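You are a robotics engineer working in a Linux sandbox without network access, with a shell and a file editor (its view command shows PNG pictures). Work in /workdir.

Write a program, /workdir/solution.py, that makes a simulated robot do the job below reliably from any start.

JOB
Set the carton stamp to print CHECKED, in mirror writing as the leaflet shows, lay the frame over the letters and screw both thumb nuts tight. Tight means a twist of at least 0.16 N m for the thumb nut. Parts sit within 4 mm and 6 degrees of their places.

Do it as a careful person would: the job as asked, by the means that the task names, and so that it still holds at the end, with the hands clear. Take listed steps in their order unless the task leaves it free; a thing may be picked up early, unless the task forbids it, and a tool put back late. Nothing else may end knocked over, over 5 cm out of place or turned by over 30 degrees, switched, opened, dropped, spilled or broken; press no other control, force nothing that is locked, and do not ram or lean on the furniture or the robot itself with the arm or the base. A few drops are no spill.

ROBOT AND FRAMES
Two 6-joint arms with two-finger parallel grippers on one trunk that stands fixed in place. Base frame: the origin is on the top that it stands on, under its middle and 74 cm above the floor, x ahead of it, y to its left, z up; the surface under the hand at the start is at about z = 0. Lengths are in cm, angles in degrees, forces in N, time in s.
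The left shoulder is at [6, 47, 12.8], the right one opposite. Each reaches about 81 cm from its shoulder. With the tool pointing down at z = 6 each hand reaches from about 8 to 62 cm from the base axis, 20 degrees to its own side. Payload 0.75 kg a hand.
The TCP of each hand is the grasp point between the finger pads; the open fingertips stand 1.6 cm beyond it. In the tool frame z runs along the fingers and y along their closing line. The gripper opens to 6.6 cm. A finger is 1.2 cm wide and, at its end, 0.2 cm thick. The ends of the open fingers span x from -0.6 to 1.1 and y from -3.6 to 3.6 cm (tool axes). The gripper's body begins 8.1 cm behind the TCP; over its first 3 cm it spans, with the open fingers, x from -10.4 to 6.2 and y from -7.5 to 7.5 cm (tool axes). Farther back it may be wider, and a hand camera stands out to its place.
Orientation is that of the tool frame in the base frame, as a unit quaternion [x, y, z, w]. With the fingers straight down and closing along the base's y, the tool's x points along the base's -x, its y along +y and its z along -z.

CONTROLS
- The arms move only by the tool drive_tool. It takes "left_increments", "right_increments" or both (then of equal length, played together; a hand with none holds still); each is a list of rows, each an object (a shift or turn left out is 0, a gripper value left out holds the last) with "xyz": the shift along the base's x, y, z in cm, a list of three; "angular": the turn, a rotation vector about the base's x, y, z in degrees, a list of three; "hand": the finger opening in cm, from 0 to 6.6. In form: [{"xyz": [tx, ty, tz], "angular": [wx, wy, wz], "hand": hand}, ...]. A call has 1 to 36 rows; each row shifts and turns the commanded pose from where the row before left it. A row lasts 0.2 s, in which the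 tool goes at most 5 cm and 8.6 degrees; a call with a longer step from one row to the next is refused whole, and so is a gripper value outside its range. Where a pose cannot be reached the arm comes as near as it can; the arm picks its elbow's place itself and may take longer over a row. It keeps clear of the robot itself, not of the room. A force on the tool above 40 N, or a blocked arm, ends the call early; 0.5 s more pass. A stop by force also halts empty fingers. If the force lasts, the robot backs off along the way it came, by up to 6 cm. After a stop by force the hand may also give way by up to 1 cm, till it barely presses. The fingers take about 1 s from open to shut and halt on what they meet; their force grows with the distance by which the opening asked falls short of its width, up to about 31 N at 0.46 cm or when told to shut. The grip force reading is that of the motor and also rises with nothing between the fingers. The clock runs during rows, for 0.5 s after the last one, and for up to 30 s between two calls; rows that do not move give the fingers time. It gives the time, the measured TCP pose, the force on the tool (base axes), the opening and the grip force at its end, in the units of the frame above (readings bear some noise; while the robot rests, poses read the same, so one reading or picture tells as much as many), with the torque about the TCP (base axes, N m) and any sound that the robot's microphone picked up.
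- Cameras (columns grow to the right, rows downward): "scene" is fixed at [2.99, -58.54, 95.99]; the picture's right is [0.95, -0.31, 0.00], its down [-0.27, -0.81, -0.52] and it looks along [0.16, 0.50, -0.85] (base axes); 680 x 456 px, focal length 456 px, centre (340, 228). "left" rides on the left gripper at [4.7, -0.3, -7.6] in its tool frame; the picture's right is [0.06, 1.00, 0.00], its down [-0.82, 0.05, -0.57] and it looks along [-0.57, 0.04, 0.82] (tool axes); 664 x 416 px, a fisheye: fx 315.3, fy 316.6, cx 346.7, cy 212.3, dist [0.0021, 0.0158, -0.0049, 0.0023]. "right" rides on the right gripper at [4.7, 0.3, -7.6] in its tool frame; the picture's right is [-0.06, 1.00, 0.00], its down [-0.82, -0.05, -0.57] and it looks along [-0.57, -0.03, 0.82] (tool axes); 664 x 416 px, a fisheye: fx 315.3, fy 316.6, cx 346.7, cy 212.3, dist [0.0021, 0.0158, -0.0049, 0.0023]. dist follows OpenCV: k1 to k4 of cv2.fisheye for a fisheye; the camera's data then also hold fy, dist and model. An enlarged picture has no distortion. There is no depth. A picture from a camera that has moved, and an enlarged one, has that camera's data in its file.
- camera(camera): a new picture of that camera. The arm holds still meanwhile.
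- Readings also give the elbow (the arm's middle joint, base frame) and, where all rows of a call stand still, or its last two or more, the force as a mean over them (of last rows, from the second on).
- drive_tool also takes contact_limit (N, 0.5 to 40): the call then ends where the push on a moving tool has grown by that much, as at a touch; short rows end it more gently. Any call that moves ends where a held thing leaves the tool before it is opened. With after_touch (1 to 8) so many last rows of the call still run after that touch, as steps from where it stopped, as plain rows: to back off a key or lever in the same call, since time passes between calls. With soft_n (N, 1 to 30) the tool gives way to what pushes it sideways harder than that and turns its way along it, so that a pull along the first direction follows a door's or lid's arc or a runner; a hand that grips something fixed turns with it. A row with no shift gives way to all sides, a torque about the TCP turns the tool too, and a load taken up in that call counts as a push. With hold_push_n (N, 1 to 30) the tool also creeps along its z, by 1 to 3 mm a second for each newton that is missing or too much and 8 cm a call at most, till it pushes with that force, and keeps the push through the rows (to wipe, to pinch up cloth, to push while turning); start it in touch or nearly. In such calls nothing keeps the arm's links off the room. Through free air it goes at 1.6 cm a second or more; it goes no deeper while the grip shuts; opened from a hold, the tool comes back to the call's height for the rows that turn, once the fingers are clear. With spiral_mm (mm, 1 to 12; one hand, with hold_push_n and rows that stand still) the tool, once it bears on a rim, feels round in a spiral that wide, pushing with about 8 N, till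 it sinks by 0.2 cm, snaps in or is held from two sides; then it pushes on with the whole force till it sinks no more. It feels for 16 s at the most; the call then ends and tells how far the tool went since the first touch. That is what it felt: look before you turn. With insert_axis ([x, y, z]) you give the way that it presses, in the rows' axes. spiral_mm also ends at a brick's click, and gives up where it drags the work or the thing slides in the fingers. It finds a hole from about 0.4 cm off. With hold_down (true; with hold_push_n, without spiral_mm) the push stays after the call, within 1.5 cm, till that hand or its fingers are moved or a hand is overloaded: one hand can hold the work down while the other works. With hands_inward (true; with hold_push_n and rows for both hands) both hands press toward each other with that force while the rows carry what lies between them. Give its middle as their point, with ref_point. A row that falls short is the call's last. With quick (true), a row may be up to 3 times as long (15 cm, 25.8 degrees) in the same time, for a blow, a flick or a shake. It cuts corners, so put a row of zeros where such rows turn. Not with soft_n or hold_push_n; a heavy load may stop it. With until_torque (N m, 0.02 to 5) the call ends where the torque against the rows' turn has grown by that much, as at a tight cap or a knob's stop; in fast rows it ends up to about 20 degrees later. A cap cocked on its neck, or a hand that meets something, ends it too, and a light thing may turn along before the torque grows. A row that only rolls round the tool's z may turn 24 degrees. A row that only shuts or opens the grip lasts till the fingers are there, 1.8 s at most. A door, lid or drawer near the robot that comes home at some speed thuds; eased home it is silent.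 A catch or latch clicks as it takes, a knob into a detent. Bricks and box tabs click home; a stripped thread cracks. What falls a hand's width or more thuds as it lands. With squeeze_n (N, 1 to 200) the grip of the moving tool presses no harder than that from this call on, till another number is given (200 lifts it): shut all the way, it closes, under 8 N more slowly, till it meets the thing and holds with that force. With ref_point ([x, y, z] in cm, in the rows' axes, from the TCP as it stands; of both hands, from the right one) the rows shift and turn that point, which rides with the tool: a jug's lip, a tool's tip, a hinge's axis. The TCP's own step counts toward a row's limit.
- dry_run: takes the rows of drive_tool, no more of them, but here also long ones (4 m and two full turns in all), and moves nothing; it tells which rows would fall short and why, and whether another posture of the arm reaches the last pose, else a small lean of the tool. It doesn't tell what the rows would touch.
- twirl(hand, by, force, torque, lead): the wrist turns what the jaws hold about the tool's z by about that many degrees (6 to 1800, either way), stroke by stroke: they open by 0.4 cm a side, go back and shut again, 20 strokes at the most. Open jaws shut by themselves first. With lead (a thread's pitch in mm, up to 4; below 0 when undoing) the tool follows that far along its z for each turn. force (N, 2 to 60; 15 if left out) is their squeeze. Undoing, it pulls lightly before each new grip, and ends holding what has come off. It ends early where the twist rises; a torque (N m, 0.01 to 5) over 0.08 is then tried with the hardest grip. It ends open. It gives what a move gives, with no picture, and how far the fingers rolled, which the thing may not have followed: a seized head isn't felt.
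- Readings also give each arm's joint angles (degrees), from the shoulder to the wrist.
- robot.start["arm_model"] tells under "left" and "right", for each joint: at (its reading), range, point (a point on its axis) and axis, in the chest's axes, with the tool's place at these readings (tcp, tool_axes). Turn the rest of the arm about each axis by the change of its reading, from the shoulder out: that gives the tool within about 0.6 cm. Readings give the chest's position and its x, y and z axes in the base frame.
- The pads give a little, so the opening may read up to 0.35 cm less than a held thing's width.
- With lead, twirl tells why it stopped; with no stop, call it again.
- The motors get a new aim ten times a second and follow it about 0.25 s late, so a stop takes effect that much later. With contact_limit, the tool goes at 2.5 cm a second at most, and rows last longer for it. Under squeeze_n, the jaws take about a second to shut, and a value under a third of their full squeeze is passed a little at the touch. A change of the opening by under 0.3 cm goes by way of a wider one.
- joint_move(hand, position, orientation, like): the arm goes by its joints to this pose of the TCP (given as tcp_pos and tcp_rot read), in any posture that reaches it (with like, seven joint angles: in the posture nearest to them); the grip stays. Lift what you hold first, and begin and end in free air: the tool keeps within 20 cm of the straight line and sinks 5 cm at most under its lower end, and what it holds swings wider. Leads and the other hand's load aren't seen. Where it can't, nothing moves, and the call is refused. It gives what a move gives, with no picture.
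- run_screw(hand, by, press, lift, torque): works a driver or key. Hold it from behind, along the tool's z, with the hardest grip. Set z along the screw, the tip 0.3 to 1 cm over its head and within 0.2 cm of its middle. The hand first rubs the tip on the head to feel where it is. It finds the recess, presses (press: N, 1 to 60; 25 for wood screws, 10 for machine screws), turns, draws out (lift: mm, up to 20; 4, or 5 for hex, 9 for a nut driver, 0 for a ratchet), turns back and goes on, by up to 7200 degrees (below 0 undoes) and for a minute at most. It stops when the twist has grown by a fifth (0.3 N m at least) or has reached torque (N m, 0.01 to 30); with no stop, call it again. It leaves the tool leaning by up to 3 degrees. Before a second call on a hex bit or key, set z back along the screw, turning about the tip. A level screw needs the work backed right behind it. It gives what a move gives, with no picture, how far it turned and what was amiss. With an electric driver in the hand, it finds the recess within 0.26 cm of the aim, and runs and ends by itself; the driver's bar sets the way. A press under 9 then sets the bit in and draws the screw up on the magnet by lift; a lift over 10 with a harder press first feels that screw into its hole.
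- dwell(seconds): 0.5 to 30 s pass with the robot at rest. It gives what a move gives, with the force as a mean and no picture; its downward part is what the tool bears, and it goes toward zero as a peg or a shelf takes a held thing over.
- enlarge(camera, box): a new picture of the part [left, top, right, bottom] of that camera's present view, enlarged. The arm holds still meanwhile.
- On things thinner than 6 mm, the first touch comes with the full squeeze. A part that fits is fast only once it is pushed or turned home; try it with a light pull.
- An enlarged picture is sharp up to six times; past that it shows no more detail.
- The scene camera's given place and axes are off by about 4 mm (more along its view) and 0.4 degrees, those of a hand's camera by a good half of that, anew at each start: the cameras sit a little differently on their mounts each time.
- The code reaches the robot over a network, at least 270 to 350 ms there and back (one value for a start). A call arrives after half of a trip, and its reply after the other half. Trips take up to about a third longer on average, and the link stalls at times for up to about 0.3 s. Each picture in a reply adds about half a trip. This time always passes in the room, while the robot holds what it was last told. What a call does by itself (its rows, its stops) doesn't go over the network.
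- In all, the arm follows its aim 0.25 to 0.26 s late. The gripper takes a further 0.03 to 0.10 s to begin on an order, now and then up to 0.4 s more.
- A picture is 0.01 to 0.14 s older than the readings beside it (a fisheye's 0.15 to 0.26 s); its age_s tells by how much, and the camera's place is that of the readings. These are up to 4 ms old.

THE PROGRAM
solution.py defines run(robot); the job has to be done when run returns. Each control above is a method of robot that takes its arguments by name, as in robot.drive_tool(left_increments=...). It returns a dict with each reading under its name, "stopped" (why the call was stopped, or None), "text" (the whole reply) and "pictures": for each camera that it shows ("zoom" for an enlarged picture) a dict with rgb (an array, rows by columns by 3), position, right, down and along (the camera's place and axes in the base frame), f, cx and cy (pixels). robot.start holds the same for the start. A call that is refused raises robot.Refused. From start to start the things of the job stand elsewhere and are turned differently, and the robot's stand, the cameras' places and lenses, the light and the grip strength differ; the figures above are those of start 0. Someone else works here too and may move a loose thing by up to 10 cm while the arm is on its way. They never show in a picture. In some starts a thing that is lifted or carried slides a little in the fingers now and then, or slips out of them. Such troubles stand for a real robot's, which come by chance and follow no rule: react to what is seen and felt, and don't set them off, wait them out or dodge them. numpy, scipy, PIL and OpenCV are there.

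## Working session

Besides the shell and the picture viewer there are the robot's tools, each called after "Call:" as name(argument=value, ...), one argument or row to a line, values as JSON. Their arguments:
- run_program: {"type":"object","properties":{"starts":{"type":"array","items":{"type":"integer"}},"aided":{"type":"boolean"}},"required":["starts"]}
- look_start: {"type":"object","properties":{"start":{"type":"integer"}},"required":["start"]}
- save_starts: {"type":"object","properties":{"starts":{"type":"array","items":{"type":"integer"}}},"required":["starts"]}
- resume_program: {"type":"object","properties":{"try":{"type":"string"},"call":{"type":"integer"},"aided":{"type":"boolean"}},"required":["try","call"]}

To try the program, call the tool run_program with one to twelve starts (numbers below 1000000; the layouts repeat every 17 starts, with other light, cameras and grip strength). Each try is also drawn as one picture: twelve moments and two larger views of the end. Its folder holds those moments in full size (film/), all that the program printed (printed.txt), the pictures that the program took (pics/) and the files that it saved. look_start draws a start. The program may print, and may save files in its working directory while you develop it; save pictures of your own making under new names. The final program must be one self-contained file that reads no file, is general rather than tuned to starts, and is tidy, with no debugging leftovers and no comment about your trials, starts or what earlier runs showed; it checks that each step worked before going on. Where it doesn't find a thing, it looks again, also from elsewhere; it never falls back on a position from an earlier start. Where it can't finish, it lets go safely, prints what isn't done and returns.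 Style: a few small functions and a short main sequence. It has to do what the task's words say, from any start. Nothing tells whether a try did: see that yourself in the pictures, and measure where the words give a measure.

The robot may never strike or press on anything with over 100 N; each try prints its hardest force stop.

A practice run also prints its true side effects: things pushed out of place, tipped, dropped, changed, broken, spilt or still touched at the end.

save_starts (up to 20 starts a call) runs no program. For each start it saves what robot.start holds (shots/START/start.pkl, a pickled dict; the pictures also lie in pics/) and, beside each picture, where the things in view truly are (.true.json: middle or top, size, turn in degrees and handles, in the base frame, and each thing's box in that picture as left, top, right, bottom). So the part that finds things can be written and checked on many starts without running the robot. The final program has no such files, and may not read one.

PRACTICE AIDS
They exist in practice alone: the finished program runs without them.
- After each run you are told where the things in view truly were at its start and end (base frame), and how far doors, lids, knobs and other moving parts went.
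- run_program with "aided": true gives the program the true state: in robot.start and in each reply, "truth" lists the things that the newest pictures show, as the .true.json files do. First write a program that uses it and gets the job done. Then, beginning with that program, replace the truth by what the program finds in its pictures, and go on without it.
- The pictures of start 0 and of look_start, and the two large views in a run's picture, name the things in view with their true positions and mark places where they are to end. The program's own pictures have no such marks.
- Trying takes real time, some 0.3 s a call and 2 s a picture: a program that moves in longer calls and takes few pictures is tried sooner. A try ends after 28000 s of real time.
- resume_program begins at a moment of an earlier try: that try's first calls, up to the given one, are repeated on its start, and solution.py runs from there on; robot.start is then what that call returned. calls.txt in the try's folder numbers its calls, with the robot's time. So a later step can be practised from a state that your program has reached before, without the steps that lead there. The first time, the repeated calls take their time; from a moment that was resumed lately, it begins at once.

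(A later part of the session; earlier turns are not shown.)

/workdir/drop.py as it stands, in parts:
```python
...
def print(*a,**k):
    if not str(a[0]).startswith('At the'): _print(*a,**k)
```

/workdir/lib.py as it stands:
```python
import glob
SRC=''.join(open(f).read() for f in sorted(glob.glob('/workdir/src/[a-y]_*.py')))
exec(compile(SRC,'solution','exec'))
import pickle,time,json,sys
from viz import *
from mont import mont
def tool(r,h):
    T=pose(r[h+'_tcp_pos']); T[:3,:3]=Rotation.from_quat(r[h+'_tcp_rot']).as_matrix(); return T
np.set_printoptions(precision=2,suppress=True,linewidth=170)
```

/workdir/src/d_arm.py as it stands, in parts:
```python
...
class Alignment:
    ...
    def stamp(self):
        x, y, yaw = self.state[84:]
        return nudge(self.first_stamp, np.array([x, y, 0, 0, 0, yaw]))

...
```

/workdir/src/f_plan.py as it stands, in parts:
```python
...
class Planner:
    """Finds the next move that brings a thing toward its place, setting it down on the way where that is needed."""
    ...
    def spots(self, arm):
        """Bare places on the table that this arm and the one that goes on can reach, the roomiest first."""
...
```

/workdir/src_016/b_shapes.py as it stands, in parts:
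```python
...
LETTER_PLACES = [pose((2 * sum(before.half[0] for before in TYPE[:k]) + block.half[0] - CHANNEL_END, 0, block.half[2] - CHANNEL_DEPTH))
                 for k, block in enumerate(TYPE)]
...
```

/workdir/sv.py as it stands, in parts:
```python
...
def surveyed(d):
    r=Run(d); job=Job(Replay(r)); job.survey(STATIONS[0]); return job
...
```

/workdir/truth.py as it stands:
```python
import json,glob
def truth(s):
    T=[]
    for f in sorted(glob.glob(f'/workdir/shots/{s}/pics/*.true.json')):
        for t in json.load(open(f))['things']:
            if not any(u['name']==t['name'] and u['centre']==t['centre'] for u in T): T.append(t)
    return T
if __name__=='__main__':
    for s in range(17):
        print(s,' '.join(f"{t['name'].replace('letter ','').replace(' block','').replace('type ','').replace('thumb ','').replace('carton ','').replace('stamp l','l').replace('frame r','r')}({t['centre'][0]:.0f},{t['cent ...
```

```bash
cd /workdir; cat src/d_arm.py
```

```text
# ------------------------------------------------------------------ the arms

POINT_DOWN = pose(turn=(0, 180, 0))
TRAVEL_HEIGHT = 18.3


def row(motion):
    return {"xyz": motion[:3].tolist(), "angular": motion[3:].tolist()}


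class Thing:
    def __init__(self, shape, T, sure=False):
        self.shape, self.pose, self.sure = shape, T, sure

    @property
    def at(self):
        return self.pose[:3, 3]

    def hull(self, margin=0.0):
        return apply(self.pose, self.shape.corners + margin * np.sign(self.shape.corners))


class Alignment:
    """Kalman filter for the stamp's place and for how far each hand truly lies from its reading.

    A hand's error is a sum of smooth terms in its posture and a local term that fades away from the last picture."""
    SIGMAS = np.repeat([(0.5, 4), (0.3, 1.3), (0.3, 1.3), (0.3, 1.3), (0.06, 0.3), (0.06, 0.3), (0.08, 0.4)], 3, axis=1).ravel()

    def __init__(self):
        self.state, self.covariance = np.zeros(87), spread(*self.SIGMAS, *self.SIGMAS, 5, 5, 20)
        self.first_stamp = None

    @property
    def stamp(self):
        x, y, yaw = self.state[84:]
        return nudge(self.first_stamp, np.array([x, y, 0, 0, 0, yaw]))

    @staticmethod
    def nearness(A, B):
        distance = norm(gap(A, B) / [10, 10, 10, 80, 80, 80])
        return 0.99 * np.exp(-0.1 * distance - distance ** 2)

    def slopes(self, arm, reading):
        out = reading[:3, 3] - arm.shoulder
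        azimuth, roll = heading(out), np.radians(heading(reading[:3, 1]) - heading(out))
        terms = [1, (norm(out[:2]) - 45) / 20, out[2] / 15, (abs(azimuth) - 55) / 45, np.cos(roll), np.sin(roll), self.nearness(arm.looked_from, reading)]
        H = np.zeros((6, 87))
        H[:, 42 * arm.number:][:, :42] = np.kron(terms, np.kron(np.eye(2), pose(turn=(0, 0, azimuth))[:3, :3]))
        return H

    def error(self, arm, reading):
        return self.slopes(arm, reading) @ self.state

    def loosen(self, arm):
        """Trust the hand's place less, after a picture that didn't agree with it."""
        local = np.arange(36, 42) + 42 * arm.number
        self.covariance[local, local] += 16 * self.SIGMAS[36:] ** 2

    def advance(self, arm, reading):
        kept, local = np.ones(87), np.arange(36, 42) + 42 * arm.number
        kept[local] = self.nearness(arm.looked_from, reading)
        self.state, self.covariance = kept * self.state, kept * self.covariance * kept[:, None]
        self.covariance[local, local] += (1 - kept[local] ** 2) * self.SIGMAS[36:] ** 2
        arm.looked_from = reading

    def measure(self, view, shape, expected, sigmas, reach=0.0):
        """Fit a thing that is expected within these sigmas and learn from it; gives its pose, or None if it doesn't fit."""
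        self.advance(view.arm, view.reading)
        lever = np.eye(6)
        lever[:3, 3:] = np.cross(np.radians(np.eye(3)), expected[:3, 3] - view.reading[:3, 3]).T
        H = -lever @ self.slopes(view.arm, view.reading)
        H[[0, 1, 5], [84, 85, 86]] = shape.name == "stamp"
        doubt = H @ self.covariance @ H.T + spread(*sigmas)
        found = locate(view, shape, expected, doubt, reach)
        surprise = gap(expected, found.pose)
        if found.share < 0.45 + 0.3 * ramp(norm(surprise / [1, 1, 1, 3, 3, 3]), 0.5, 1.3) or surprise @ inv(doubt) @ surprise > 60:
            return None
        gain = self.covariance @ H.T @ inv(doubt)
        self.state = self.state + gain @ surprise
        self.covariance = self.covariance - gain @ (doubt - found.covariance) @ gain.T
        before = view.camera
        return view.refresh().camera @ inv(before) @ found.pose


class HandView(View):
    """A picture from a hand, without the fingers."""

    def __init__(self, arm, picture):
        self.arm, self.reading = arm, arm.reading
        super().__init__(picture, None, arm.tone)
        self.refresh()
        for finger in fingers(arm.opening):
            self.hide(apply(self.tool, finger))

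    def refresh(self):
        self.tool = self.arm.truly(self.reading)
        self.camera = self.tool @ self.arm.mount
        return self


class Arm:
    """One arm with its hand camera. Poses given to it and taken from it are true poses, as far as they are known."""
    UPPER, FORE, HAND = 30.6, 30.0, 20.0

    def __init__(self, robot, side, alignment):
        self.robot, self.side, self.alignment, self.number = robot, side, alignment, int(side == "right")
        self.shoulder = np.add(robot.start["arm_model"][side]["point"][1], robot.start["chest position"])
        self.held, self.grip = None, None
        self.note(robot.start)
        self.looked_from, self.fisheye = self.reading, robot.start["pictures"][side]
        self.tone = table_tone(self.fisheye["rgb"])
        view, tips = View(self.fisheye, inv(self.reading) @ camera_pose(self.fisheye), self.tone), pose((0, 0, 1.6))
        seen = fit(view, OPEN_TIPS, search([view], OPEN_TIPS, [tips], 0.6, 0.1)[0][1], tips, spread(*[0.3] * 6), 0.3)
        self.mount = tips @ inv(seen.pose) @ view.camera

    def note(self, reply):
        self.reading, self.opening = pose(reply[self.side + "_tcp_pos"]), reply[self.side + "_grip_width"]
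        self.reading[:3, :3] = Rotation.from_quat(reply[self.side + "_tcp_rot"]).as_matrix()
        self.push, self.twist = reply[self.side + "_contact_force"][2], -self.reading[:3, 2] @ reply[self.side + "_moment"]

    def truly(self, reading):
        return nudge(reading, self.alignment.error(self, reading))

    def as_read(self, T):
        return nudge(T, -self.alignment.error(self, nudge(T, -self.alignment.error(self, T))))

    @property
    def tool(self):
        return self.truly(self.reading)

    def posture(self, reading):
        """Stretch from shoulder to wrist, the wrist's bend, and its roll as the tool's heading against the arm's."""
        wrist = reading[:3, 3] - self.HAND * reading[:3, 2] - self.shoulder
        stretch, level = norm(wrist), unit(wrist * [1, 1, 0])
        corner = np.arccos(np.clip((stretch ** 2 + self.FORE ** 2 - self.UPPER ** 2) / (2 * stretch * self.FORE), -1, 1))
        slope = np.arcsin(wrist[2] / stretch) - corner
        forearm = level * np.cos(slope) + UP * np.sin(slope)
        hinge = unit(np.cross(forearm, reading[:3, 2])) @ reading[:3, :3]
        return stretch, np.degrees(np.arccos(forearm @ reading[:3, 2])), np.degrees(np.arctan2(-hinge[0], hinge[1])), heading(wrist)

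    def strain(self, T):
        """0 for an easy pose, growing toward the arm's limits, infinite beyond them."""
        stretch, bend, roll, _ = self.posture(self.as_read(T))
        if not (16 < stretch < 60 and 20 < bend < 124 and abs(roll) < 172):
            return np.inf
        return ramp(stretch, 55, 59) ** 2 + ramp(abs(roll), 145, 168) ** 2 + 10 * (stretch > 59 or bend > 122 or abs(roll) > 168)

    def leaned(self, reading):
        """The pose, with the tool leaning outward as far as it takes to reach it."""
        axis = np.cross(unit((reading[:3, 3] - self.shoulder) * [1, 1, 0]), UP)
        for _ in range(30):
            stretch, bend, *_ = self.posture(reading)
            if stretch > 58.5 or bend > 120:
                reading = nudge(reading, np.r_[0, 0, 0, 2 * axis])
        return reading

    def unwound(self, reading):
        """A pose as place, lean and heading, the heading counted so that the wrist never rolls through its stop."""
        lean = tipping(-UP, reading[:3, 2])
        _, _, roll, azimuth = self.posture(reading)
        yaw = heading((pose(turn=-lean) @ reading)[:3, 1]) - 90
        return np.r_[reading[:3, 3], lean[:2], azimuth + roll + wrap(yaw - azimuth - roll)]

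    def path(self, readings, step, turn):
        """Rows that go in straight lines through these read poses, with a halt at each corner."""
        marks, rows = [self.unwound(T) for T in (self.reading, *readings)], []
        for a, b in zip(marks, marks[1:]):
            count = int(max(norm(b[:3] - a[:3]) / step, norm(b[3:] - a[3:]) / turn)) + 1
            poses = [pose(m[:3], (*m[3:5], 0)) @ pose(turn=(0, 0, m[5])) for m in np.linspace(a, b, count + 1)]
            rows += [row(gap(A, B)) for A, B in zip(poses, poses[1:])] + [{}]
        return rows[:-1]

    def route(self, goal):
        """Read poses that lead up and across the table, above everything on it, to over this one."""
        return [self.leaned(raised(T, max(0, TRAVEL_HEIGHT - T[2, 3]))) for T in (self.reading, goal)]

    def reaches(self, T):
        """Whether the hand can travel to T and a little lower without meeting the arm's limits or the robot itself."""
        goal = self.as_read(raised(T, -0.4))
        rows = self.path([*self.route(goal), goal], 20, 40)
        return f" {len(rows)} (" not in self.robot.dry_run(**{self.side + "_increments": rows})["text"]

    def drive(self, rows, **options):
        for first in range(0, len(rows), 36):
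            reply = self.robot.drive_tool(**{self.side + "_increments": rows[first:first + 36]}, **options)
            self.note(reply)
            if self.held and (self.opening < 1.0 or "left the tool" in (reply["stopped"] or "")):
                name, self.held = self.held.shape.name, None
                raise Trouble(f"the {name} has slipped out of the fingers")
            if reply["stopped"]:
                return reply["stopped"]

    def glide(self, reading, step=4.0, **options):
        """Go straight to this read pose, without correction."""
        stopped = self.drive(self.path([reading], step, 7.5), **options)
        if stopped:
            raise Trouble(f"the {self.side} arm was stopped: {stopped}")

    def travel(self, T, settle=0.5, level=False):
        """Go along the route and come down to T. With level, a mere turn is made on the spot."""
        goal = self.as_read(T)
        if norm(gap(self.reading, goal)[:2]) > 2.5 or norm(gap(self.reading, goal)[3:]) > 20 and not level:
            up, over = self.route(goal)
            if self.reading[2, 3] < TRAVEL_HEIGHT - 2:
                self.glide(up, step=3)
            self.glide(over)
        if settle:
            self.move(T, settle)

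    def move(self, T, within=0.1):
        """Go straight to T and correct till the hand is there or bears on something."""
        goal, lag = self.as_read(T), np.zeros(6)
        for _ in range(6):
            before, miss = self.reading, gap(self.reading, goal)
            if norm(miss[:2]) < within and abs(miss[2]) < 0.08 + within and norm(miss[3:]) < 0.4 + 3 * within:
                return
            if norm(miss[:3]) < 1.5:
                miss[:3] = np.clip(miss[:3], -2 - lag[:3], 2 - lag[:3])
            self.glide(nudge(before, miss), step=2, **({"contact_limit": 20} if -4 < miss[2] < -0.8 else {}))
            lag += miss - gap(before, self.reading)
            if self.push > 8:
                self.glide(raised(self.reading, 0.25))
                if self.reading[2, 3] > goal[2, 3] + 0.7:
                    raise Trouble("something is in the hand's way")
                return
        if norm(gap(self.reading, goal)[:3]) > within + 0.7:
            raise Trouble(f"the {self.side} hand does not get to its goal")

    def sink(self, T, step=0.25):
        """Come down to T in short steps, each corrected sideways, till the hand is there or rests on something.

        The joints then keep turning one way, so their backlash doesn't throw the hand aside."""
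        goal, resting = self.as_read(T), 0
        for _ in range(30):
            miss, touching = gap(self.reading, goal), self.push > 4.5
            resting += touching
            if miss[2] > -0.12 or resting > 3:
                return
            self.glide(nudge(self.reading, np.r_[0.7 * miss[:2], -step * (not touching), 0.7 * miss[3:]]))

    def open(self, width):
        self.held = None
        self.drive([{"hand": width}])

    def close(self, squeeze=200):
        self.drive([{"hand": 0}], squeeze_n=squeeze)

    def roll(self, angle, step, pitch=0.0, **options):
        """Turn clockwise about the tool's axis, advancing by pitch with each full turn."""
        count = int(np.ceil(abs(angle) / step))
        return self.drive([row(np.kron([pitch / 360, 1], self.reading[:3, 2]) * angle / count)] * count, **options)

    def press(self, force, rows, way=-UP):
        """Creep along this true direction till the hand pushes with that force."""
        way = self.reading[:3, :3] @ self.tool[:3, :3].T @ way
        return self.drive([{}] * rows, hold_push_n=force, insert_axis=way.tolist())

    def look(self, points=None, least=110):
        """A picture from this hand; enlarged about the points, if there are any."""
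        if points is None:
            picture = self.robot.camera(camera=self.side)["pictures"][self.side]
        else:
            height, width = self.fisheye["rgb"].shape[:2]
            pixels = project(self.fisheye, self.tool @ self.mount, points).clip(0, (width, height))
            size = np.clip(np.ptp(pixels, axis=0).max(), least, height - 2)
            corner = ((pixels.min(0) + pixels.max(0) - size) / 2).clip(0, (width - size, height - size))
            picture = self.robot.enlarge(camera=self.side, box=np.int32([*corner, *corner + size]).tolist())["pictures"]["zoom"]
        return HandView(self, picture)
```

```bash
cd /workdir; cat src/e_scene.py; cat build.py; cat rl.py; cat tr.sh
```

```text
# ------------------------------------------------------------------ finding the things

UPRIGHT = (0, 0, 0)
LYING = ((0, 90, 0), (0, -90, 0), (102, 0, 0), (-102, 0, 0), (180, 0, 0))
SIDES = {"left": 1, "right": -1}
# Places (x, y on the arm's own side, heading) from which a hand surveys the table, and others for a second look.
STATIONS = ([(22, 6, 0), (37, 9, 0), (45, 24, 0), (30, 24, 0), (15, 22, 0), (1, 22, 0)],
            [(8, 6, 60), (28, 4, 90), (40, 14, 120), (44, 36, 0), (27, 38, 0), (9, 26, 150)])


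def resting(shape, at, turn, yaw):
    """The shape's pose when it rests on the point at, turned over by turn and then about the vertical."""
    T = pose(turn=(0, 0, yaw)) @ pose(turn=turn)
    return pose(at - UP * (shape.points @ T[2, :3]).min()) @ T


def plan_view(view, colour, middle, steps):
    """A level square of points about middle, and the share of the colour at each."""
    points = np.stack(np.broadcast_arrays(steps, steps[:, None], 0), -1) + middle
    return points, view.read(points, np.full(len(steps), colour))


def blobs(view, colour, level, height, areas):
    """Middles of the patches of this colour, taken to lie at that height, with an area (cm2) in the given range."""
    steps = np.arange(-0.9, 0.9, 0.006) * (view.eye[2] - height)
    points, shares = plan_view(view, colour, np.r_[view.eye[:2], height], steps)
    _, _, stats, middles = cv2.connectedComponentsWithStats(cv2.morphologyEx(np.uint8(shares > level), cv2.MORPH_CLOSE, np.ones((3, 3))))
    return [points[int(row + 0.5), int(column + 0.5)] for size, (column, row) in zip(stats[1:, 4], middles[1:])
            if areas[0] < size * (steps[1] - steps[0]) ** 2 < areas[1]]


@functools.cache
def template(block, yaw):
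    points = np.stack(np.broadcast_arrays(np.arange(-16, 17) / 10, np.arange(-16, 17)[:, None] / 10, 1.3), -1)
    return cv2.GaussianBlur(np.float32(block.colour_at(apply(pose(turn=(0, 0, -yaw)), points)) == BLUE), (0, 0), 0.7)


def read_letter(view, top):
    """The upright block whose letter best matches the picture about the point top; its share is how well it does."""
    points, blue = plan_view(view, BLUE, top, np.arange(-26, 27) / 10)
    tries = []
    for block, yaw in itertools.product(LETTERS, range(0, 360, 6)):
        _, match, _, (column, row) = cv2.minMaxLoc(cv2.matchTemplate(np.nan_to_num(blue), template(block, yaw), cv2.TM_CCOEFF_NORMED))
        tries.append((match, block, pose(points[row + 16, column + 16] - block.half * UP, (0, 0, yaw))))
    match, block, T = max(tries, key=lambda t: t[0])
    found = fit(view, block, T, T, spread(1, 1, 0.5, 3, 3, 8), 0.3)
    return found._replace(share=match * (found.blue > 0.45))


def recognise(view, at, shape, rests, reach, yaws):
    """The best fit of the shape on the line of sight through at. It may rest in any of these ways (height beneath it, turn)."""
    fits = []
    for floor, turn in rests:
        height = resting(shape, floor * UP, turn, 0)[2, 3]
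        middle = view.eye + (at - view.eye) * (height - view.eye[2]) / (at[2] - view.eye[2])
        score, T = search([view], shape, [pose(middle, (0, 0, yaw)) @ pose(turn=turn) for yaw in yaws], reach, reach / 5)[0]
        if score > 0.2:
            fits.append(fit(view, shape, T, T, spread(1, 1, 0.5, *[3 if turn == UPRIGHT or shape is UNREAD else 10] * 2, 10), 0.45 * reach))
            if fits[-1].share > 0.85:
                break
    return max(fits, key=lambda found: found.share, default=None)


def refit(view, shape, T):
    """Fit a shape that was last seen in the pose T."""
    reach, yaws = 2.0 if shape is FRAME else 1.4, (0,) if shape is NUT else range(-12, 13, 3)
    start = search([view], shape, [nudge(T, np.r_[np.zeros(5), yaw]) for yaw in yaws], reach, reach / 10)[0][1]
    return fit(view, shape, start, start, spread(1, 1, 0.7, 4, 4, 1 if shape is NUT else 8), 0.4)


def spot_frame(view, at):
    rests = [(1, UPRIGHT), (STAMP_TOP + 2, UPRIGHT)] + [(0, (0, way * slope, 0)) for slope in (25, 40, 55, 70) for way in (1, -1)]
    return recognise(view, at, FRAME, rests + [(0, (70, 0, 0)), (0, (-70, 0, 0))], 2.5, range(0, 180, 5))


def spot_nut(view, at):
    return recognise(view, at, NUT, [(at[2] - 0.8, UPRIGHT)], 0.8, [0])


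def spot_lying_block(view, at):
    return recognise(view, at, UNREAD, [(at[2] - 1.8, turn) for turn in LYING], 0.9, range(0, 360, 15))


# How things are found: the colour of their patches, its least share, their height and areas, how to fit them there, and the least share of that fit.
Kind = collections.namedtuple("Kind", "colour level height areas identify least")
FRAME_KIND = Kind(BLUE, 0.5, 1.8, (25, 260), spot_frame, 0.65)
SMALL_KINDS = (Kind(BLUE, 0.12, 2.7, (0.3, 5), read_letter, 0.72), Kind(GOLD, 0.4, 0.8, (2, 14), spot_nut, 0.6),
               Kind(WHITE, 0.6, 1.8, (2.5, 25), spot_lying_block, 0.6))


def upright(T):
    return T[2, 2] > 0.9


class Scene:
    """What is known of the table: the stamp, the leaflet, the loose things and the things already in place."""

    def __init__(self, robot):
        self.robot, self.alignment = robot, Alignment()
        self.arms = [Arm(robot, side, self.alignment) for side in ("right", "left")]
        self.views, self.loose, self.placed, self.taken = [], [], [], []
        self.leaflet = self.frame_rest = self.busy = None

    @property
    def stamp(self):
        return self.alignment.stamp

    @property
    def landmark(self):
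        names = [thing.shape.name for thing in self.placed]
        return stamp_shape(sum(name in BLOCKS for name in names), FRAME.name in names)

    def use(self, arm):
        """Park the other arm before this one works."""
        if self.busy not in (None, arm):
            self.busy.travel(pose((24, 42 * SIDES[self.busy.side], 26)) @ POINT_DOWN, settle=0)
        self.busy = arm
        return arm

    def tour(self, stations):
        views = []
        for arm in self.arms:
            arm.open(6.6)
            for x, y, yaw in stations:
                self.use(arm).travel(pose((x, y * SIDES[arm.side], 31), (0, 0, -yaw * SIDES[arm.side])) @ POINT_DOWN, settle=0)
                views.append(arm.look())
        return views

    def survey(self, stations):
        views = self.tour(stations)
        self.views = (self.views + views)[-24:]
        if self.alignment.first_stamp is None:
            views = self.views
            if not self.find_stamp():
                return False
            self.find_leaflet()
        self.scan(views)
        return True

    def find_stamp(self):
        tries = [(*search([view], stamp_shape(), [pose(at, (0, 0, yaw)) for yaw in range(-180, 0, 5)], 2, 0.4)[0], view)
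                 for view in self.views for at in blobs(view, WOOD, 0.5, STAMP_TOP, (25, 80))]
        for score, T, view in sorted(tries, key=lambda t: -t[0])[:3]:
            self.alignment.first_stamp = T
            if score > 0.3 and self.sight_stamp(view, 1.5):
                for other in sorted(self.views, key=lambda v: norm(v.eye - T[:3, 3])):
                    self.sight_stamp(other.refresh(), 3)
                return True
        self.alignment.first_stamp = None
        return False

    def sight_stamp(self, view, reach):
        """Bring the hand's place and the stamp's into agreement."""
        for thing in self.placed:
            if thing.shape is NUT:
                view.hide(apply(self.stamp, thing.hull(0.1)))
        return self.alignment.measure(view, self.landmark, self.stamp, (0.02, 0.02, 0.02, 0.1, 0.1, 0.1), reach) is not None

    def find_leaflet(self):
        views = [view.refresh() for view in self.views if view.eye[0] > 20]
        poses = [resting(LEAFLET, np.array([x, y, 0]), (63, 0, 0), yaw) for x, y, yaw in grid((48, 64), (-24, -8, 8), range(-118, -60, 7))]
        _, T = search(views, LEAFLET, poses, 8, 1.15)[0]
        _, self.leaflet = search(views, LEAFLET, [nudge(T, np.r_[np.zeros(5), yaw]) for yaw in range(-6, 7, 2)], 2, 0.5)[0]

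    def fixtures(self):
        """Boxes (pose, half sizes, rounding) of what stands fast: the stamp in its stand, the leaflet and the robot's own feet."""
        foot = raised(self.stamp, -STAMP_TOP)
        boxes = [(foot, half, 0) for half in ((12.1, 3.6, 8.3), (11.5, 2.8, STAMP_TOP), (12.5, 4.3, 0.4), (14.8, 1.2, 0.8))]
        boxes += [(self.stamp @ pose(T[:3, 3] / [1, 1, 2]), (0, 0, 0.7), 0.3) for T in NUT_PLACES]
        boxes += [(self.leaflet @ pose((0, 0, -2)), (21.3, 15, 2.3), 0), (pose(), (0, 0, 1.5), 4.6), (pose((0, 0, 4), (0, -25, 0)), (0, 0, 60), 2.6)]
        return boxes + [(pose(arm.shoulder * [1, 1, 0]), (0, 0, 12), 8) for arm in self.arms]

    def obstacles(self, but=None):
        things = [(thing.pose, thing.shape.half + (thing.shape is FRAME) * np.array([0, 1.4, 0]), 0) for thing in self.loose if thing is not but]
        return self.fixtures() + things + [(self.stamp @ thing.pose, thing.shape.half, 0) for thing in self.placed]

    def scan(self, views):
        """Add the loose things that these pictures show and that are not yet known."""
        views, fixtures = [view.refresh() for view in views], self.fixtures()
        top = [(self.stamp, (12, 3.4, 3), 0)]

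        def in_sight(view, at, boxes):
            return clearance(np.linspace(at, view.eye, 60), boxes) > 0 and -10 < at[0] < 66 and abs(at[1]) < 58

        if not any(thing.shape is FRAME for thing in self.loose + self.placed):
            self.collect(views, FRAME_KIND, 0, lambda view, at: in_sight(view, at, fixtures[-5:]))
        for view, thing in itertools.product(views, self.placed):
            if thing.shape is not FRAME:
                view.hide(apply(self.stamp, thing.hull()))
        for kind in SMALL_KINDS:
            self.collect(views, kind, 0, lambda view, at: in_sight(view, at, fixtures + top))
            self.collect(views, kind, STAMP_TOP - 0.2, lambda view, at: clearance(at[None], top) == 0)

    def collect(self, views, kind, floor, plausible):
        """Try to fit things of this kind, resting at the height floor, to the plausible patches."""
        seeds = [(view, at) for view in views for at in blobs(view, kind.colour, kind.level, floor + kind.height, kind.areas) if plausible(view, at)]
        seeds.sort(key=lambda seed: norm(seed[1] - seed[0].eye))
        while seeds:
            at, reach = seeds[0][1], np.sqrt(kind.areas[1]).clip(2.5, 16)
            group, seeds = ([seed for seed in seeds if (norm(seed[1] - at) < reach) == same] for same in (True, False))
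            if clearance(at[None], [(thing.pose, thing.shape.half, 0) for thing in self.loose]) > 0.8 or kind is FRAME_KIND:
                fits = [found for found in itertools.starmap(kind.identify, group[:3]) if found and found.share > kind.least and found.seen > 0.7
                        and (floor or found.shape is FRAME or clearance(found.pose[None, :3, 3], self.fixtures()) > 0.8)]
                self.loose += [Thing(found.shape, found.pose) for found in sorted(fits, key=lambda f: -f.share * f.seen ** 0.5)[:1]]
                if fits and kind is FRAME_KIND:
                    return

    def inspect(self, arm, thing):
        """Measure a loose thing from close by. If it isn't there as expected, take stock of what is."""
        view, guesses = arm.look(thing.hull(1.2)), [thing]
        if thing.shape.name in BLOCKS and not thing.sure:
            read = read_letter(view, thing.at + UP * (1.35 if upright(thing.pose) else 2.7 - thing.at[2]))
            if read.share > 0.8:
                guesses = [read] if upright(thing.pose) else [read, thing]
        found = max((refit(view, guess.shape, guess.pose) for guess in guesses), key=lambda f: f.share)
        shape = thing.shape = found.shape
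        if found.share < 0.5 or shape.name in BLOCKS and upright(found.pose) and (found.blue < 0.7 or shape is UNREAD):
            self.loose = [other for other in self.loose if other is not thing and (other.sure or norm(other.at - thing.at) > 4)]
            self.scan([arm.look()])
            raise Trouble(f"the {shape.name} is not where it was seen")
        tilt = tipping(found.pose[:3, 2], UP)
        level = nudge(found.pose, np.r_[0, 0, 0, tilt])
        levelled = self.alignment.measure(view, shape, level, (3, 3, 3, 0.3, 0.3, 30)) if norm(tilt) < 4 else None
        thing.pose, thing.sure = found.pose if levelled is None else levelled, True

    def look_around(self, at):
        """Look at this part of the table from two sides."""
        arm = self.use(min(self.arms, key=lambda arm: norm(at - arm.shoulder) - 15 * (arm is self.busy)))
        arm.open(6.6)
        out, views = (at - arm.shoulder) * [1, 1, 0], []
        for turn in (-45, 45):
            tool = pose(arm.shoulder * [1, 1, 0] + unit(out) * np.clip(norm(out) - 3, 22, 48) + 25 * UP, (0, 0, heading(out) + turn)) @ POINT_DOWN
            if clearance(apply(tool, BODY), self.fixtures()) > 2:
                arm.travel(tool, settle=0)
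                views.append(arm.look())
        self.scan(views)


def bare(views, at, unseen):
    """Whether each point of the table about at shows as wood in one of the views; hidden points count as unseen."""
    points = np.array([(*point, 0) for radius in (1, 2, 3) for point in ring(radius)]) + at
    wood = [np.nan_to_num(view.read(points[None], np.array([WOOD]))[0], nan=unseen) for view in views]
    return np.max(wood, axis=0).min() > 0.5


def clearance(points, boxes):
    """How far the points stay from the boxes."""
    least = np.inf
    for T, half, rounding in boxes:
        out = np.maximum(abs((points - T[:3, 3]) @ T[:3, :3]) - half, 0)
        least = min(least, np.sqrt((out * out).sum(1).min()) - rounding)
    return least


import sys,glob
src=''.join(open(f).read() for f in sorted(glob.glob('/workdir/src/[a-y]_*.py'))).rstrip()+'\n'
if sys.argv[1:]!=['final']:
    ex=open(sys.argv[1]).read() if sys.argv[1:] else ''
    src+='\n\n'+ex+'\nVIZ=""\nTRACED='+open('/workdir/traced.txt').read()+open('/workdir/dev.py').read()
open('/workdir/solution.py','w').write(src); compile(src,'s','exec'); print(len(src.splitlines()),'lines')
from lib import *
class Run:
    def __init__(s,d):
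        s.d=d; s.start,s.log,s.fits=pickle.load(open(d+'/log.pkl','rb'))
    def picture(s,n):
        p=dict(list(s.log[n-1][2]['pictures'].values())[0]); p['rgb']=cv2.imdecode(p['rgb'],1); return p
    def view(s,n,name=None):
        f=[f for f in s.fits if f[0]==n and f[12] is not None and name in (None,f[1])][0]
        v=View(s.picture(n),f[2],f[11]); v.maps[:,np.unpackbits(f[12])[:v.maps[0].size].reshape(v.maps[0].shape)>0]=np.nan
        return v,f
    def last(s,n):
        return next(q for _,_,q in s.log[n-1::-1] if 'right_grip_width' in q)
#!/bin/bash
# tr.sh rundir from to [grep -v pattern]
awk -v a=${2:-0} -v b=${3:-99999} '$1>=a && $1<=b' $1/trace.txt | sed 's/\[0.01 0.01 0.01 0.01 0.01 0.01\]//; s/  */ /g; s/\[3 3 3 0.30 0.30 30\]//; s/measure \([a-zA-Z?]*\) ([^)]*) ([^)]*)/measure \1/' | grep -v -E "${4:-NOTHING}" | cut -c1-${5:-240}
```

```bash
cd /workdir; ls runs | tail -20; ./tr.sh runs/018_start30 170 200 | head -80; cat dev.py; cat traced.txt
```

```text
015_start42
015_start47
015_start48
015_start50
016_start20
016_start22
016_start24
016_start25
016_start27
016_start28
016_start30
016_start32
017_start27
017_start28
018_start20
018_start24
018_start27
018_start28
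018_start30
018_start32
 172 267.6 move left (1.45 12.61 9.43 y163.6 t178.4) 0.80 = None n1 miss [ 0.2 0.35 -0.41 1.17 0.08 0.04] F [-0.1, -0.7, 1.1]
 173 267.6 read_letter [ 1.02 12.52 2.54] = C(1.00 12.63 1.37 y-106.8 t1.0) sh0.94 bl0.91 seen1.00 #173
 173 267.6 measure C (1.00 12.63 1.38 y-106.9 t0.0)  = (1.01 12.69 1.39 y-106.5 t0.1) #173 sh0.94 e [ 0.09 -0.13 -0.11 0.63 1.23 1.02]
 173 267.6 inspect left C(1.02 12.52 1.19 y-106.4 t1.6) = None #173
 176 274.2 reaches right (1.03 12.75 2.67 y-106.5 t170.1) = False right hand would fall short: row 7 (row 7: the arm would meet the robot's body; short by 2.3 cm and 2.0 degrees; no clear posture reaches the last pos
 177 274.2 reaches right (1.03 12.75 2.67 y-106.5 t170.1) = False right hand would fall short: row 7 (row 7: the arm would meet the robot's body; short by 2.3 cm and 2.0 degrees; no clear posture reaches the last pos
 178 274.2 reaches left (1.28 12.61 2.64 y163.5 t179.9) = True 
 181 281.6 move left (1.28 12.62 9.64 y163.5 t179.9) 0.80 = None n1 miss [ 0.05 0.36 -0.55 0.3 0.01 0.21] F [-0.2, -0.3, 1.1]
 182 281.6 measure C (0.99 12.66 1.39 y-106.9 t0.0)  = (1.00 12.69 1.40 y-106.6 t0.0) #182 sh0.95 e [ 0.1 -0.14 -0.11 0.78 1.21 1. ]
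 182 281.6 inspect left C(1.01 12.69 1.39 y-106.5 t0.1) = None #182
 183 281.6 reaches left (1.27 12.61 2.65 y163.4 t180.0) = True 
 183 281.6 < approach = Pick(5.00 left hand(0.00 0.28 1.25 y-90.0 t180.0) False) 
 184 284.4 move left (1.27 12.61 5.45 y163.4 t180.0) 0.15 = None n1 miss [ 0.14 -0. -0.01 0.51 0.01 -0.06] F [-0.2, -0.4, 0.8]
 185 284.4 measure C (0.97 12.68 1.47 y-106.6 t0.0)  = (0.97 12.69 1.47 y-106.5 t0.0) #185 sh0.89 e [ 0.1 -0.12 -0.07 0.81 1.18 1.15]
 185 284.4 inspect left C(1.00 12.69 1.40 y-106.6 t0.0) = None #185
 186 287.2 move left (1.24 12.61 2.72 y163.5 t180.0) 0.10 = None n1 miss [ 0.06 0.06 -0.01 0.04 -0.02 -0.22] F [0.0, -1.0, 1.4]
 187 288.7 close left = None w 1.67
 189 290.2 measure_held left = None #189 sh0.84 grip [ 0.27 -0.01 1.11 0.33 -0.48 89.72]
 189 290.2 > set_down left (-0.20 0.00 0.75 y0.0 t0.0)
 193 295.9 reaches left (4.77 -9.14 2.46 y29.7 t179.5) = False left hand would fall short: row 3, 4, 5, 6, 7 (row 3: the arm would meet the robot's body; short by 4.6 cm and 28.0 degrees; another posture of the ar
 193 295.9 ! set_down there is no room to set the C down
 193 295.9 ! set_letter there is no room to set the C down
 193 295.9 > recover (-0.20 0.00 0.75 y0.0 t0.0)
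 193 295.9 > set_down left (-0.20 0.00 0.75 y0.0 t0.0)
 193 295.9 ! set_down there is no room to set the C down
 193 295.9 ! recover there is no room to set the C down
 193 295.9 > recover (-0.20 0.00 0.75 y0.0 t0.0)
 193 295.9 > set_down left (-0.20 0.00 0.75 y0.0 t0.0)
 193 295.9 ! set_down there is no room to set the C down
 193 295.9 ! recover there is no room to set the C down
 193 295.9 > recover (-0.20 0.00 0.75 y0.0 t0.0)
 193 295.9 > set_down left (-0.20 0.00 0.75 y0.0 t0.0)
 193 295.9 ! set_down there is no room to set the C down
 193 295.9 ! recover there is no room to set the C down
 193 295.9 > recover (-0.20 0.00 0.75 y0.0 t0.0)
 193 295.9 > set_down left (-0.20 0.00 0.75 y0.0 t0.0)
 193 295.9 ! set_down there is no room to set the C down
 193 295.9 ! recover there is no room to set the C down
 193 295.9 > recover (-0.20 0.00 0.75 y0.0 t0.0)
 193 295.9 > set_down left (-0.20 0.00 0.75 y0.0 t0.0)
 193 295.9 ! set_down there is no room to set the C down
 193 295.9 ! recover there is no room to set the C down
 193 295.9 > recover (-0.20 0.00 0.75 y0.0 t0.0)
 193 295.9 > set_down left (-0.20 0.00 0.75 y0.0 t0.0)
 193 295.9 ! set_down there is no room to set the C down
 193 295.9 ! recover there is no room to set the C down
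 193 295.9 > recover (-0.20 0.00 0.75 y0.0 t0.0)
 193 295.9 > set_down left (-0.20 0.00 0.75 y0.0 t0.0)
 193 295.9 ! set_down there is no room to set the C down
 193 295.9 ! recover there is no room to set the C down
 193 295.9 > set_down left (0.00 0.00 0.00 y0.0 t0.0)
 196 311.5 reaches left (11.27 12.00 2.46 y179.7 t179.5) = True 
 198 316.3 move left (11.27 12.00 3.66 y179.7 t179.5) 0.30 = None n2 miss [ 0.07 -0.04 0.11 0.5 -0.25 -0.07] F [-1.2, -0.8, 0.9]
 199 319.9 press left 2 14 = None tool (11.23 11.98 2.50 y179.8 t179.6) F [-0.6, 0.2, 7.4] | 


# ==================================================================== development logging
import pickle, time, traceback, os
exec(VIZ)
class Tap:
    def __init__(s, robot):
        s._r=robot; s.start=robot.start; s.Refused=robot.Refused; s.log=[]; s.t=0; s.npic=0
    def __getattr__(s, name):
        def call(**kw):
            r=getattr(s._r,name)(**kw); s.t=r.get('time_s',s.t)
            q=dict(r)
            if r.get('pictures'):
                q['pictures']={k:dict(p,rgb=cv2.imencode('.png',p['rgb'],[cv2.IMWRITE_PNG_COMPRESSION,1])[1]) for k,p in r['pictures'].items()}; s.npic+=1
            s.log.append((name,kw,q)); s.last=r
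            if r.get('stopped'): say('STOPPED',name,r['stopped'])
            odd=[l for l in r.get('text','').split('\n') if 'sound' in l or 'heard' in l or 'crack' in l]
            if odd: say('SOUND',odd)
            if len(s.log)%40==0: open('trace.txt','w').write('\n'.join(LINES)+'\n')
            return r
        return call
TAP=None; LINES=[]
def say(*a):
    LINES.append('%4d %6.1f '%(len(TAP.log),TAP.t)+' '.join(('%.2f'%x if isinstance(x,(float,np.floating)) else str(x)) for x in a))
np.set_printoptions(precision=2,suppress=True,linewidth=200)
def brief(T): return '(%.2f %.2f %.2f y%.1f t%.1f)'%(*T[:3,3],heading(T[:3,0]),np.degrees(np.arccos(np.clip(T[2,2],-1,1))))
def show(x):
    if isinstance(x,Thing): return x.shape.name+brief(x.pose)
    if isinstance(x,Arm): return x.side
    if isinstance(x,Pick): return 'Pick(%.2f %s hand%s %s)'%(x.total,x.arm.side,brief(x.grip.hand),x.direct)
    if isinstance(x,Shape): return x.name
    if isinstance(x,Fit): return '%s%s sh%.2f bl%.2f seen%.2f'%(x.shape.name,brief(x.pose),x.share,x.blue,x.seen)
    if isinstance(x,np.ndarray): return brief(x) if x.shape==(4,4) else str(x) if x.size<9 else '[..]'
    if isinstance(x,(list,tuple)): return '['+' '.join(show(y) for y in x[:7])+']'
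    if isinstance(x,(View,Scene,Alignment)) or type(x).__name__ in ('Job','dict_values'): return ''
    return '%.2f'%x if isinstance(x,(float,np.floating)) else str(x)
def trace(owner,name,enter=False,extra=None):
    f=owner[name] if isinstance(owner,dict) else getattr(owner,name)
    def g(*a,**k):
        args=' '.join(show(x) for x in a); n=len(TAP.log)
        if enter: say('>',name,args)
        try: r=f(*a,**k)
        except Trouble as e:
            say('!',name,e); raise
        say('<' if enter else ' ',name,'' if enter else args,'=',show(r),extra(a,r,len(TAP.log)-n) if extra else ''); return r
    if isinstance(owner,dict): owner[name]=g
    else: setattr(owner,name,g)
FITS=[]
_fit=fit
def fit(view,shape,start,expected,doubt,reach):
    r=_fit(view,shape,start,expected,doubt,reach)
    if not hasattr(view,'n'): view.n=len(TAP.log)
    FITS.append((view.n,shape.name,view.camera,r.pose,r.share,r.blue,r.seen,start,expected,doubt,reach,getattr(getattr(view,'arm',None),'tone',None),np.packbits(np.isnan(view.maps[0])) if not FITS or FITS[-1][0]!=view.n or FITS[-1][1]!=shape.name else None,(len(shape.prisms)-1,shape.prisms[0][0]==BLUE) if shape.name=='stamp' else None))
    view.lastfit=r
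    return r
_hv=HandView.__init__
def _hv2(s,*a): s.n=len(TAP.log); _hv(s,*a)
HandView.__init__=_hv2
trace(Arm,'move',extra=lambda a,r,n:'n%d miss %s F %s'%(n,gap(a[0].tool,a[1]),TAP.last.get(a[0].side+'_contact_force')))
trace(Alignment,'measure',extra=lambda a,r,n:'#%d sh%.2f e %s'%(a[1].n,a[1].lastfit.share,a[0].error(a[1].arm,a[1].reading)))
trace(globals(),'recognise',extra=lambda a,r,n:'#%d'%a[0].n)
trace(globals(),'read_letter',extra=lambda a,r,n:'#%d'%a[0].n)
trace(Arm,'press',extra=lambda a,r,n:'tool %s F %s | %s'%(brief(a[0].tool),TAP.last.get(a[0].side+'_contact_force'),' '.join(l for l in TAP.last['text'].split('\n') if not l.startswith(('left','right','time_s','chest')))))
trace(Arm,'roll',extra=lambda a,r,n:'tool %s j6 %.0f w %.2f twist %.2f F %s'%(brief(a[0].tool),TAP.last[a[0].side+'_joint angles'][6],a[0].opening,a[0].twist,TAP.last[a[0].side+'_contact_force']))
#extra=lambda a,r,n:'tool %s w %.2f %s'%(brief(a[0].tool),a[0].opening,' '.join(l for l in TAP.last['text'].split('\n') if not l.startswith(('left','right','time_s','chest','stopped')))))
trace(Job,'check',extra=lambda a,r,n:'#%d sh%.2f miss %s'%(len(TAP.log),FITS[-1][4],gap(a[3],a[2].pose)))
trace(Arm,'close',extra=lambda a,r,n:'w %.2f'%a[0].opening)
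trace(Scene,'inspect',extra=lambda a,r,n:'#%d'%len(TAP.log)); trace(Scene,'survey',extra=lambda a,r,n:' '.join(show(t) for t in a[0].loose)+' stamp'+brief(a[0].stamp)+' leaflet'+brief(a[0].leaflet))
trace(Job,'measure_held',extra=lambda a,r,n:'#%d sh%.2f grip %s'%(a[2].n,a[2].lastfit.share,gap(POINT_DOWN if a[1].grip[0,0]<0 else pose(turn=(180,0,0)),a[1].grip)))
trace(Job,'observe',extra=lambda a,r,n:str(gap(np.eye(4),r)))
if 'Job' in globals():
    for n in TRACED:
        if hasattr(Job,n): trace(Job,n,True)
        elif n in globals(): trace(globals(),n,True)
_run=globals().get('experiment') or run
def run(robot):
    global TAP
    TAP=Tap(robot); t=time.time(); c=time.process_time()
    try: _run(TAP)
    except Exception: say(traceback.format_exc()); print(traceback.format_exc()[-1500:])
    finally:
        open('trace.txt','w').write('\n'.join(LINES)+'\n')
        pickle.dump((robot.start,TAP.log,FITS),open('log.pkl','wb'))
        print('calls %d pics %d sim %.0f real %.0f cpu %.0f troubles %d'%(len(TAP.log),TAP.npic,TAP.t,time.time()-t,time.process_time()-c,sum('! set_letter' in l or '! lay_frame' in l or '! screw_nut' in l for l in LINES)))
trace(Arm,'sink',extra=lambda a,r,n:'n%d miss %s F %s'%(n,gap(a[0].tool,a[1]),TAP.last.get(a[0].side+'_contact_force')))
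trace(Arm,'reaches',extra=lambda a,r,n:'' if r else TAP.last['text'][:150])
["find","approach","set_down","set_letter","lay_frame","screw_nut","recover"]
```

```bash
cd /workdir; cat sv.py; cat lib.py | head -40; cat drop.py; cat vw.py
```

```text
from rl import *
from truth import truth
class Replay:
    Refused=KeyError
    def __init__(s,r): s.r=r; s.start=r.start; s.cams=[n+1 for n,e in enumerate(r.log[:27]) if e[0]=='camera']; s.k=0
    def drive_tool(s,**k): return s.r.last(s.cams[min(s.k,len(s.cams)-1)])
    def camera(s,camera): s.k+=1; return {'pictures':{camera:s.r.picture(s.cams[s.k-1])}}
def surveyed(d):
    r=Run(d); job=Job(Replay(r)); job.survey(STATIONS[0]); return job
def name(t): 
    n=t['name']; return n[7].upper() if n.startswith('letter') else 'nut' if 'nut' in n else 'frame' if n=='type frame' else None
import lib
LOG=[]; LAST=[]
_fit=lib.fit
def fit2(*a):
    r=_fit(*a); LAST[:]=[r]; return r
lib.fit=fit2
def logged(f):
    def g(v,at):
        r=f(v,at); LOG.append((at,r,LAST[-1].share if LAST else 0)); return r
    return g
lib.SMALL_KINDS=[k._replace(identify=logged(k.identify)) for k in lib.SMALL_KINDS]; lib.FRAME_KIND=lib.FRAME_KIND._replace(identify=logged(lib.FRAME_KIND.identify))
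if __name__=='__main__':
  for d in sys.argv[1:]:
    s=int(d.split('start')[1])%17; t0=time.process_time(); LOG.clear(); job=surveyed(d); t1=time.process_time(); T=[t for t in truth(s) if name(t)]; out=[]
    for th in job.loose:
        t=min(T,key=lambda t:norm(th.at[:2]-t['centre'][:2]),default=None)
        if t is None or norm(th.at[:2]-t['centre'][:2])>2: out.append('EXTRA %s%s'%(th.shape.name,th.at.round())); continue
        T.remove(t)
        if name(t)!=th.shape.name: out.append('%s as %s'%(name(t),th.shape.name))
    out+=['MISS %s%s'%(name(t),t['centre']) for t in T]
    for at,f,es in LOG:
        if f:
            t=min([t for t in truth(s) if name(t)],key=lambda t:norm(f.pose[:2,3]-t['centre'][:2]))
            print('STAT',f.shape.name,'none' if norm(f.pose[:2,3]-t['centre'][:2])>2 else 'ok' if name(t)==f.shape.name or t['tilt']>45 and f.shape is UNREAD else 'wrong','%.2f %.2f'%(f.share,f.seen),s,'%.2f %.2f %.2f'%(es,f.blue,clearance(f.pose[None,:3,3],job.fixtures())),at.round(),file=sys.stderr)
    job.placed=[Thing(b,P) for b,P in zip(TYPE,LETTER_PLACES)]; cs=[]
    for th in job.loose:
        if th.shape.name=='A': continue
        p=Planner(job,th,FRAME_PLACE if th.shape is FRAME else NUT_PLACES[0] if th.shape is NUT else LETTER_PLACES[3]).pick(th.pose)
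        cs.append('%s%s'%(th.shape.name,'%.0f'%p.total if p else 'NONE%s'%th.at.round()))
    print(s,'%.0fs'%(t1-t0),'; '.join(out),'|',' '.join(cs),flush=True)
import glob
SRC=''.join(open(f).read() for f in sorted(glob.glob('/workdir/src/[a-y]_*.py')))
exec(compile(SRC,'solution','exec'))
import pickle,time,json,sys
from viz import *
from mont import mont
def tool(r,h):
    T=pose(r[h+'_tcp_pos']); T[:3,:3]=Rotation.from_quat(r[h+'_tcp_rot']).as_matrix(); return T
np.set_printoptions(precision=2,suppress=True,linewidth=170)
def experiment(robot):
    seed=int(abs(robot.start['right_contact_force'][0])*1000+robot.start['pictures']['right']['rgb'].sum()%9973)
    rng=np.random.default_rng(seed); job=Job(robot); state=dict(at=None,left=0,name=None)
    letters=int(os.getcwd().split('start')[-1].split('/')[0])%2==0 if 'start' in os.getcwd() else seed%2==0
    say('letters',letters,os.getcwd())
    pick=Handler.pick; drive=Arm.drive; look=Scene.look_around
    def pick2(s,thing,plan):
        pick(s,thing,plan)
        state['at']=rng.uniform(0.5,11) if state['left']>0 and rng.random()<(0.55 if letters else 0.9) else None
    def drive2(arm,motions,**o):
        if arm.held and state['at'] is not None and not isinstance(motions[0],dict):
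            if state['at']<0.2*len(motions)+0.6:
                k=min(int(state['at']/0.2),len(motions)-1); state['at']=None; state['left']-=1; state['name']=arm.held.shape.name
                rows=[m if isinstance(m,dict) else {"xyz":m[:3].tolist(),"angular":m[3:].tolist()} for m in motions[:k+3]]
                rows[k]=dict(rows[k],hand=min(arm.opening+0.8,6.6)); held=arm.held; arm.held=None
                drive(arm,rows); drive(arm,[{},{}]); arm.close(); say('INJECT',held.shape.name,brief(arm.tool))
                if arm.opening>1: arm.held=held; return
                raise Trouble('injected slip')
            state['at']-=0.2*len(motions)+0.9
        return drive(arm,motions,**o)
    def look2(s,at):
        n=len(TAP.log); before=list(s.loose); look(s,at); T={}
        for e in TAP.log[n:]:
            tr=e[2].get('truth') or []
            for t in (tr['things'] if isinstance(tr,dict) else tr):
                nm=t['name']; nm=nm[7].upper() if nm.startswith('letter') else 'nut' if 'nut' in nm else 'frame' if nm=='type frame' else None
                if nm==state['name']: T[nm+str(t.get('centre'))]='%s%s y%s t%s'%(nm,t.get('centre'),t.get('yaw'),t.get('tilt'))
        say('DROPPED',*T.values(),'| FOUND',*[show(t) for t in s.loose if t not in before])
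    Handler.pick=pick2; Job.pick=pick2; Arm.drive=drive2; Scene.look_around=look2; Job.look_around=look2
    steps=[(job.set_letter,b,p) for b,p in zip(TYPE,LETTER_PLACES)]*letters+[(job.lay_frame,FRAME,FRAME_PLACE)]+[(job.screw_nut,NUT,p) for p in NUT_PLACES]
    def nut(shape,place):
        arm=job.bring(shape,place,1.1,seated=0.83)[0]; job.check(arm,job.let_go(arm,3.8,3),place,(0.3,0.3,0.9,8,8,180))
    job.survey(STATIONS[0])
    for step,shape,place in steps:
        state['left']=2 if letters else 3
        if shape is NUT: step=nut
        ok=job.persist(step,shape,place); print(shape.name,ok,end='; ')
        if not ok and shape is not NUT: break
    job.retire()
_print=print
def print(*a,**k):
    if not str(a[0]).startswith('At the'): _print(*a,**k)
# vw.py rundir cols scale call call ... : pictures with the fits made on them
from lib import *
start,log,FITS=pickle.load(open(sys.argv[1]+'/log.pkl','rb'))
SH={**BLOCKS,'nut':NUT,'frame':FRAME,'stamp':stamp_shape(),'word':stamp_shape(7)}
def picture(n):
    p=dict(list(log[n-1][2]['pictures'].values())[0]); p['rgb']=cv2.imdecode(p['rgb'],1); return p
ims=[]; sc=float(sys.argv[3])
for a in sys.argv[4:]:
    n=int(a.rstrip('r')); p=picture(n); fs=[f for f in FITS if f[0]==n]
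    im=np.clip(p['rgb']*1.25,0,255).astype(np.uint8); im=cv2.resize(im,None,fx=sc,fy=sc,interpolation=cv2.INTER_AREA); t=str(n)
    for f in ([] if a.endswith('r') else fs[-6:]):
        P,N,C=(stamp_shape(*f[13]) if len(f)>13 and f[13] else SH[f[1]]).outline(f[3],f[2][:3,3],creases=f[1]!='stamp')
        for u in (project(p,f[2],P)+.5)*sc-.5:
            if abs(u).max()<3000: cv2.circle(im,(int(u[0]*16),int(u[1]*16)),12,(255,0,0) if f[1] not in('stamp','word') else (0,255,0),-1,cv2.LINE_AA,4)
        t+=' %s %.2f/%.2f'%(f[1],f[4],f[5])
    ims.append(label(im,t))
mont(ims,'/workdir/v/a.png',int(sys.argv[2]))
```

```bash
cd /workdir; cat > t26.py <<'E'
from sv import *
import glob
seen=set()
for d in sorted(glob.glob('runs/01[468]_start*'))[::-1]:
    s=int(d.split('start')[1])%17
    if s in seen: continue
    seen.add(s)
    try: job=surveyed(d)
    except Exception as e: print(d,e); continue
    th=[t for t in job.loose if t.shape.name=='C'][0]
    p=Planner(job,th,LETTER_PLACES[3])
    print(s,job.stamp[:2,3].round(),[ (a.side,round(min(o.cost for o in p.options if o.arm is a),1),len(p.spots(a))) for a in job.arms],flush=True)
E
timeout 550 python3 t26.py 2>/dev/null; ./tr.sh runs/018_start30 0 30 | grep survey
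```

```text
15 [ 25. -16.] [('right', np.float64(0.0), 49), ('left', 5.0, 10)]
13 [ 20. -10.] [('right', np.float64(0.0), 48), ('left', np.float64(3.8), 67)]
11 [30.  0.] [('right', np.float64(0.8), 82), ('left', np.float64(0.4), 74)]
10 [ 30. -10.] [('right', np.float64(0.0), 76), ('left', 5.0, 20)]
7 [ 25. -15.] [('right', np.float64(0.0), 40), ('left', 5.0, 1)]
3 [ 20. -10.] [('right', np.float64(0.0), 59), ('left', 5.0, 1)]
8 [ 25. -10.] [('right', np.float64(0.0), 63), ('left', 5.0, 11)]
5 [ 26. -10.] [('right', np.float64(0.0), 27), ('left', 5.0, 3)]
runs/014_start33 [Errno 2] No such file or directory: 'runs/014_start33/log.pkl'
14 [ 30. -10.] [('right', np.float64(0.0), 43), ('left', 5.0, 13)]
12 [ 30. -10.] [('right', np.float64(0.0), 66), ('left', 5.0, 23)]
9 [ 30. -10.] [('right', np.float64(0.0), 52), ('left', 5.0, 18)]
6 [ 30. -15.] [('right', np.float64(0.0), 56), ('left', 5.0, 11)]
4 [20.  1.] [('right', np.float64(0.0), 72), ('left', np.float64(0.0), 64)]
 27 32.3 survey [[22 6 0] [37 9 0] [45 24 0] [30 24 0] [15 22 0] [1 22 0]] = True frame(31.13 -30.58 1.43 y96.7 t1.2) D(35.71 18.30 1.23 y-53.4 t1.5) C(1.01 27.94 1.24 y-46.7 t0.6) K(5.32 19.44 1.22 y128.6 t3.1) C(1.02 12.52 1.19 y-106.4 t1
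```

```bash
cd /workdir; ls runs/018_start30 runs/018_start30/film
```

```text
runs/018_start30:
calls.txt
film
film.png
log.pkl
pics
printed.txt
solution.py
trace.txt

runs/018_start30/film:
00_0s.png
01_17s.png
02_64s.png
03_82s.png
04_98s.png
05_118s.png
06_144s.png
07_172s.png
08_207s.png
09_245s.png
10_290s.png
11_329s.png
```

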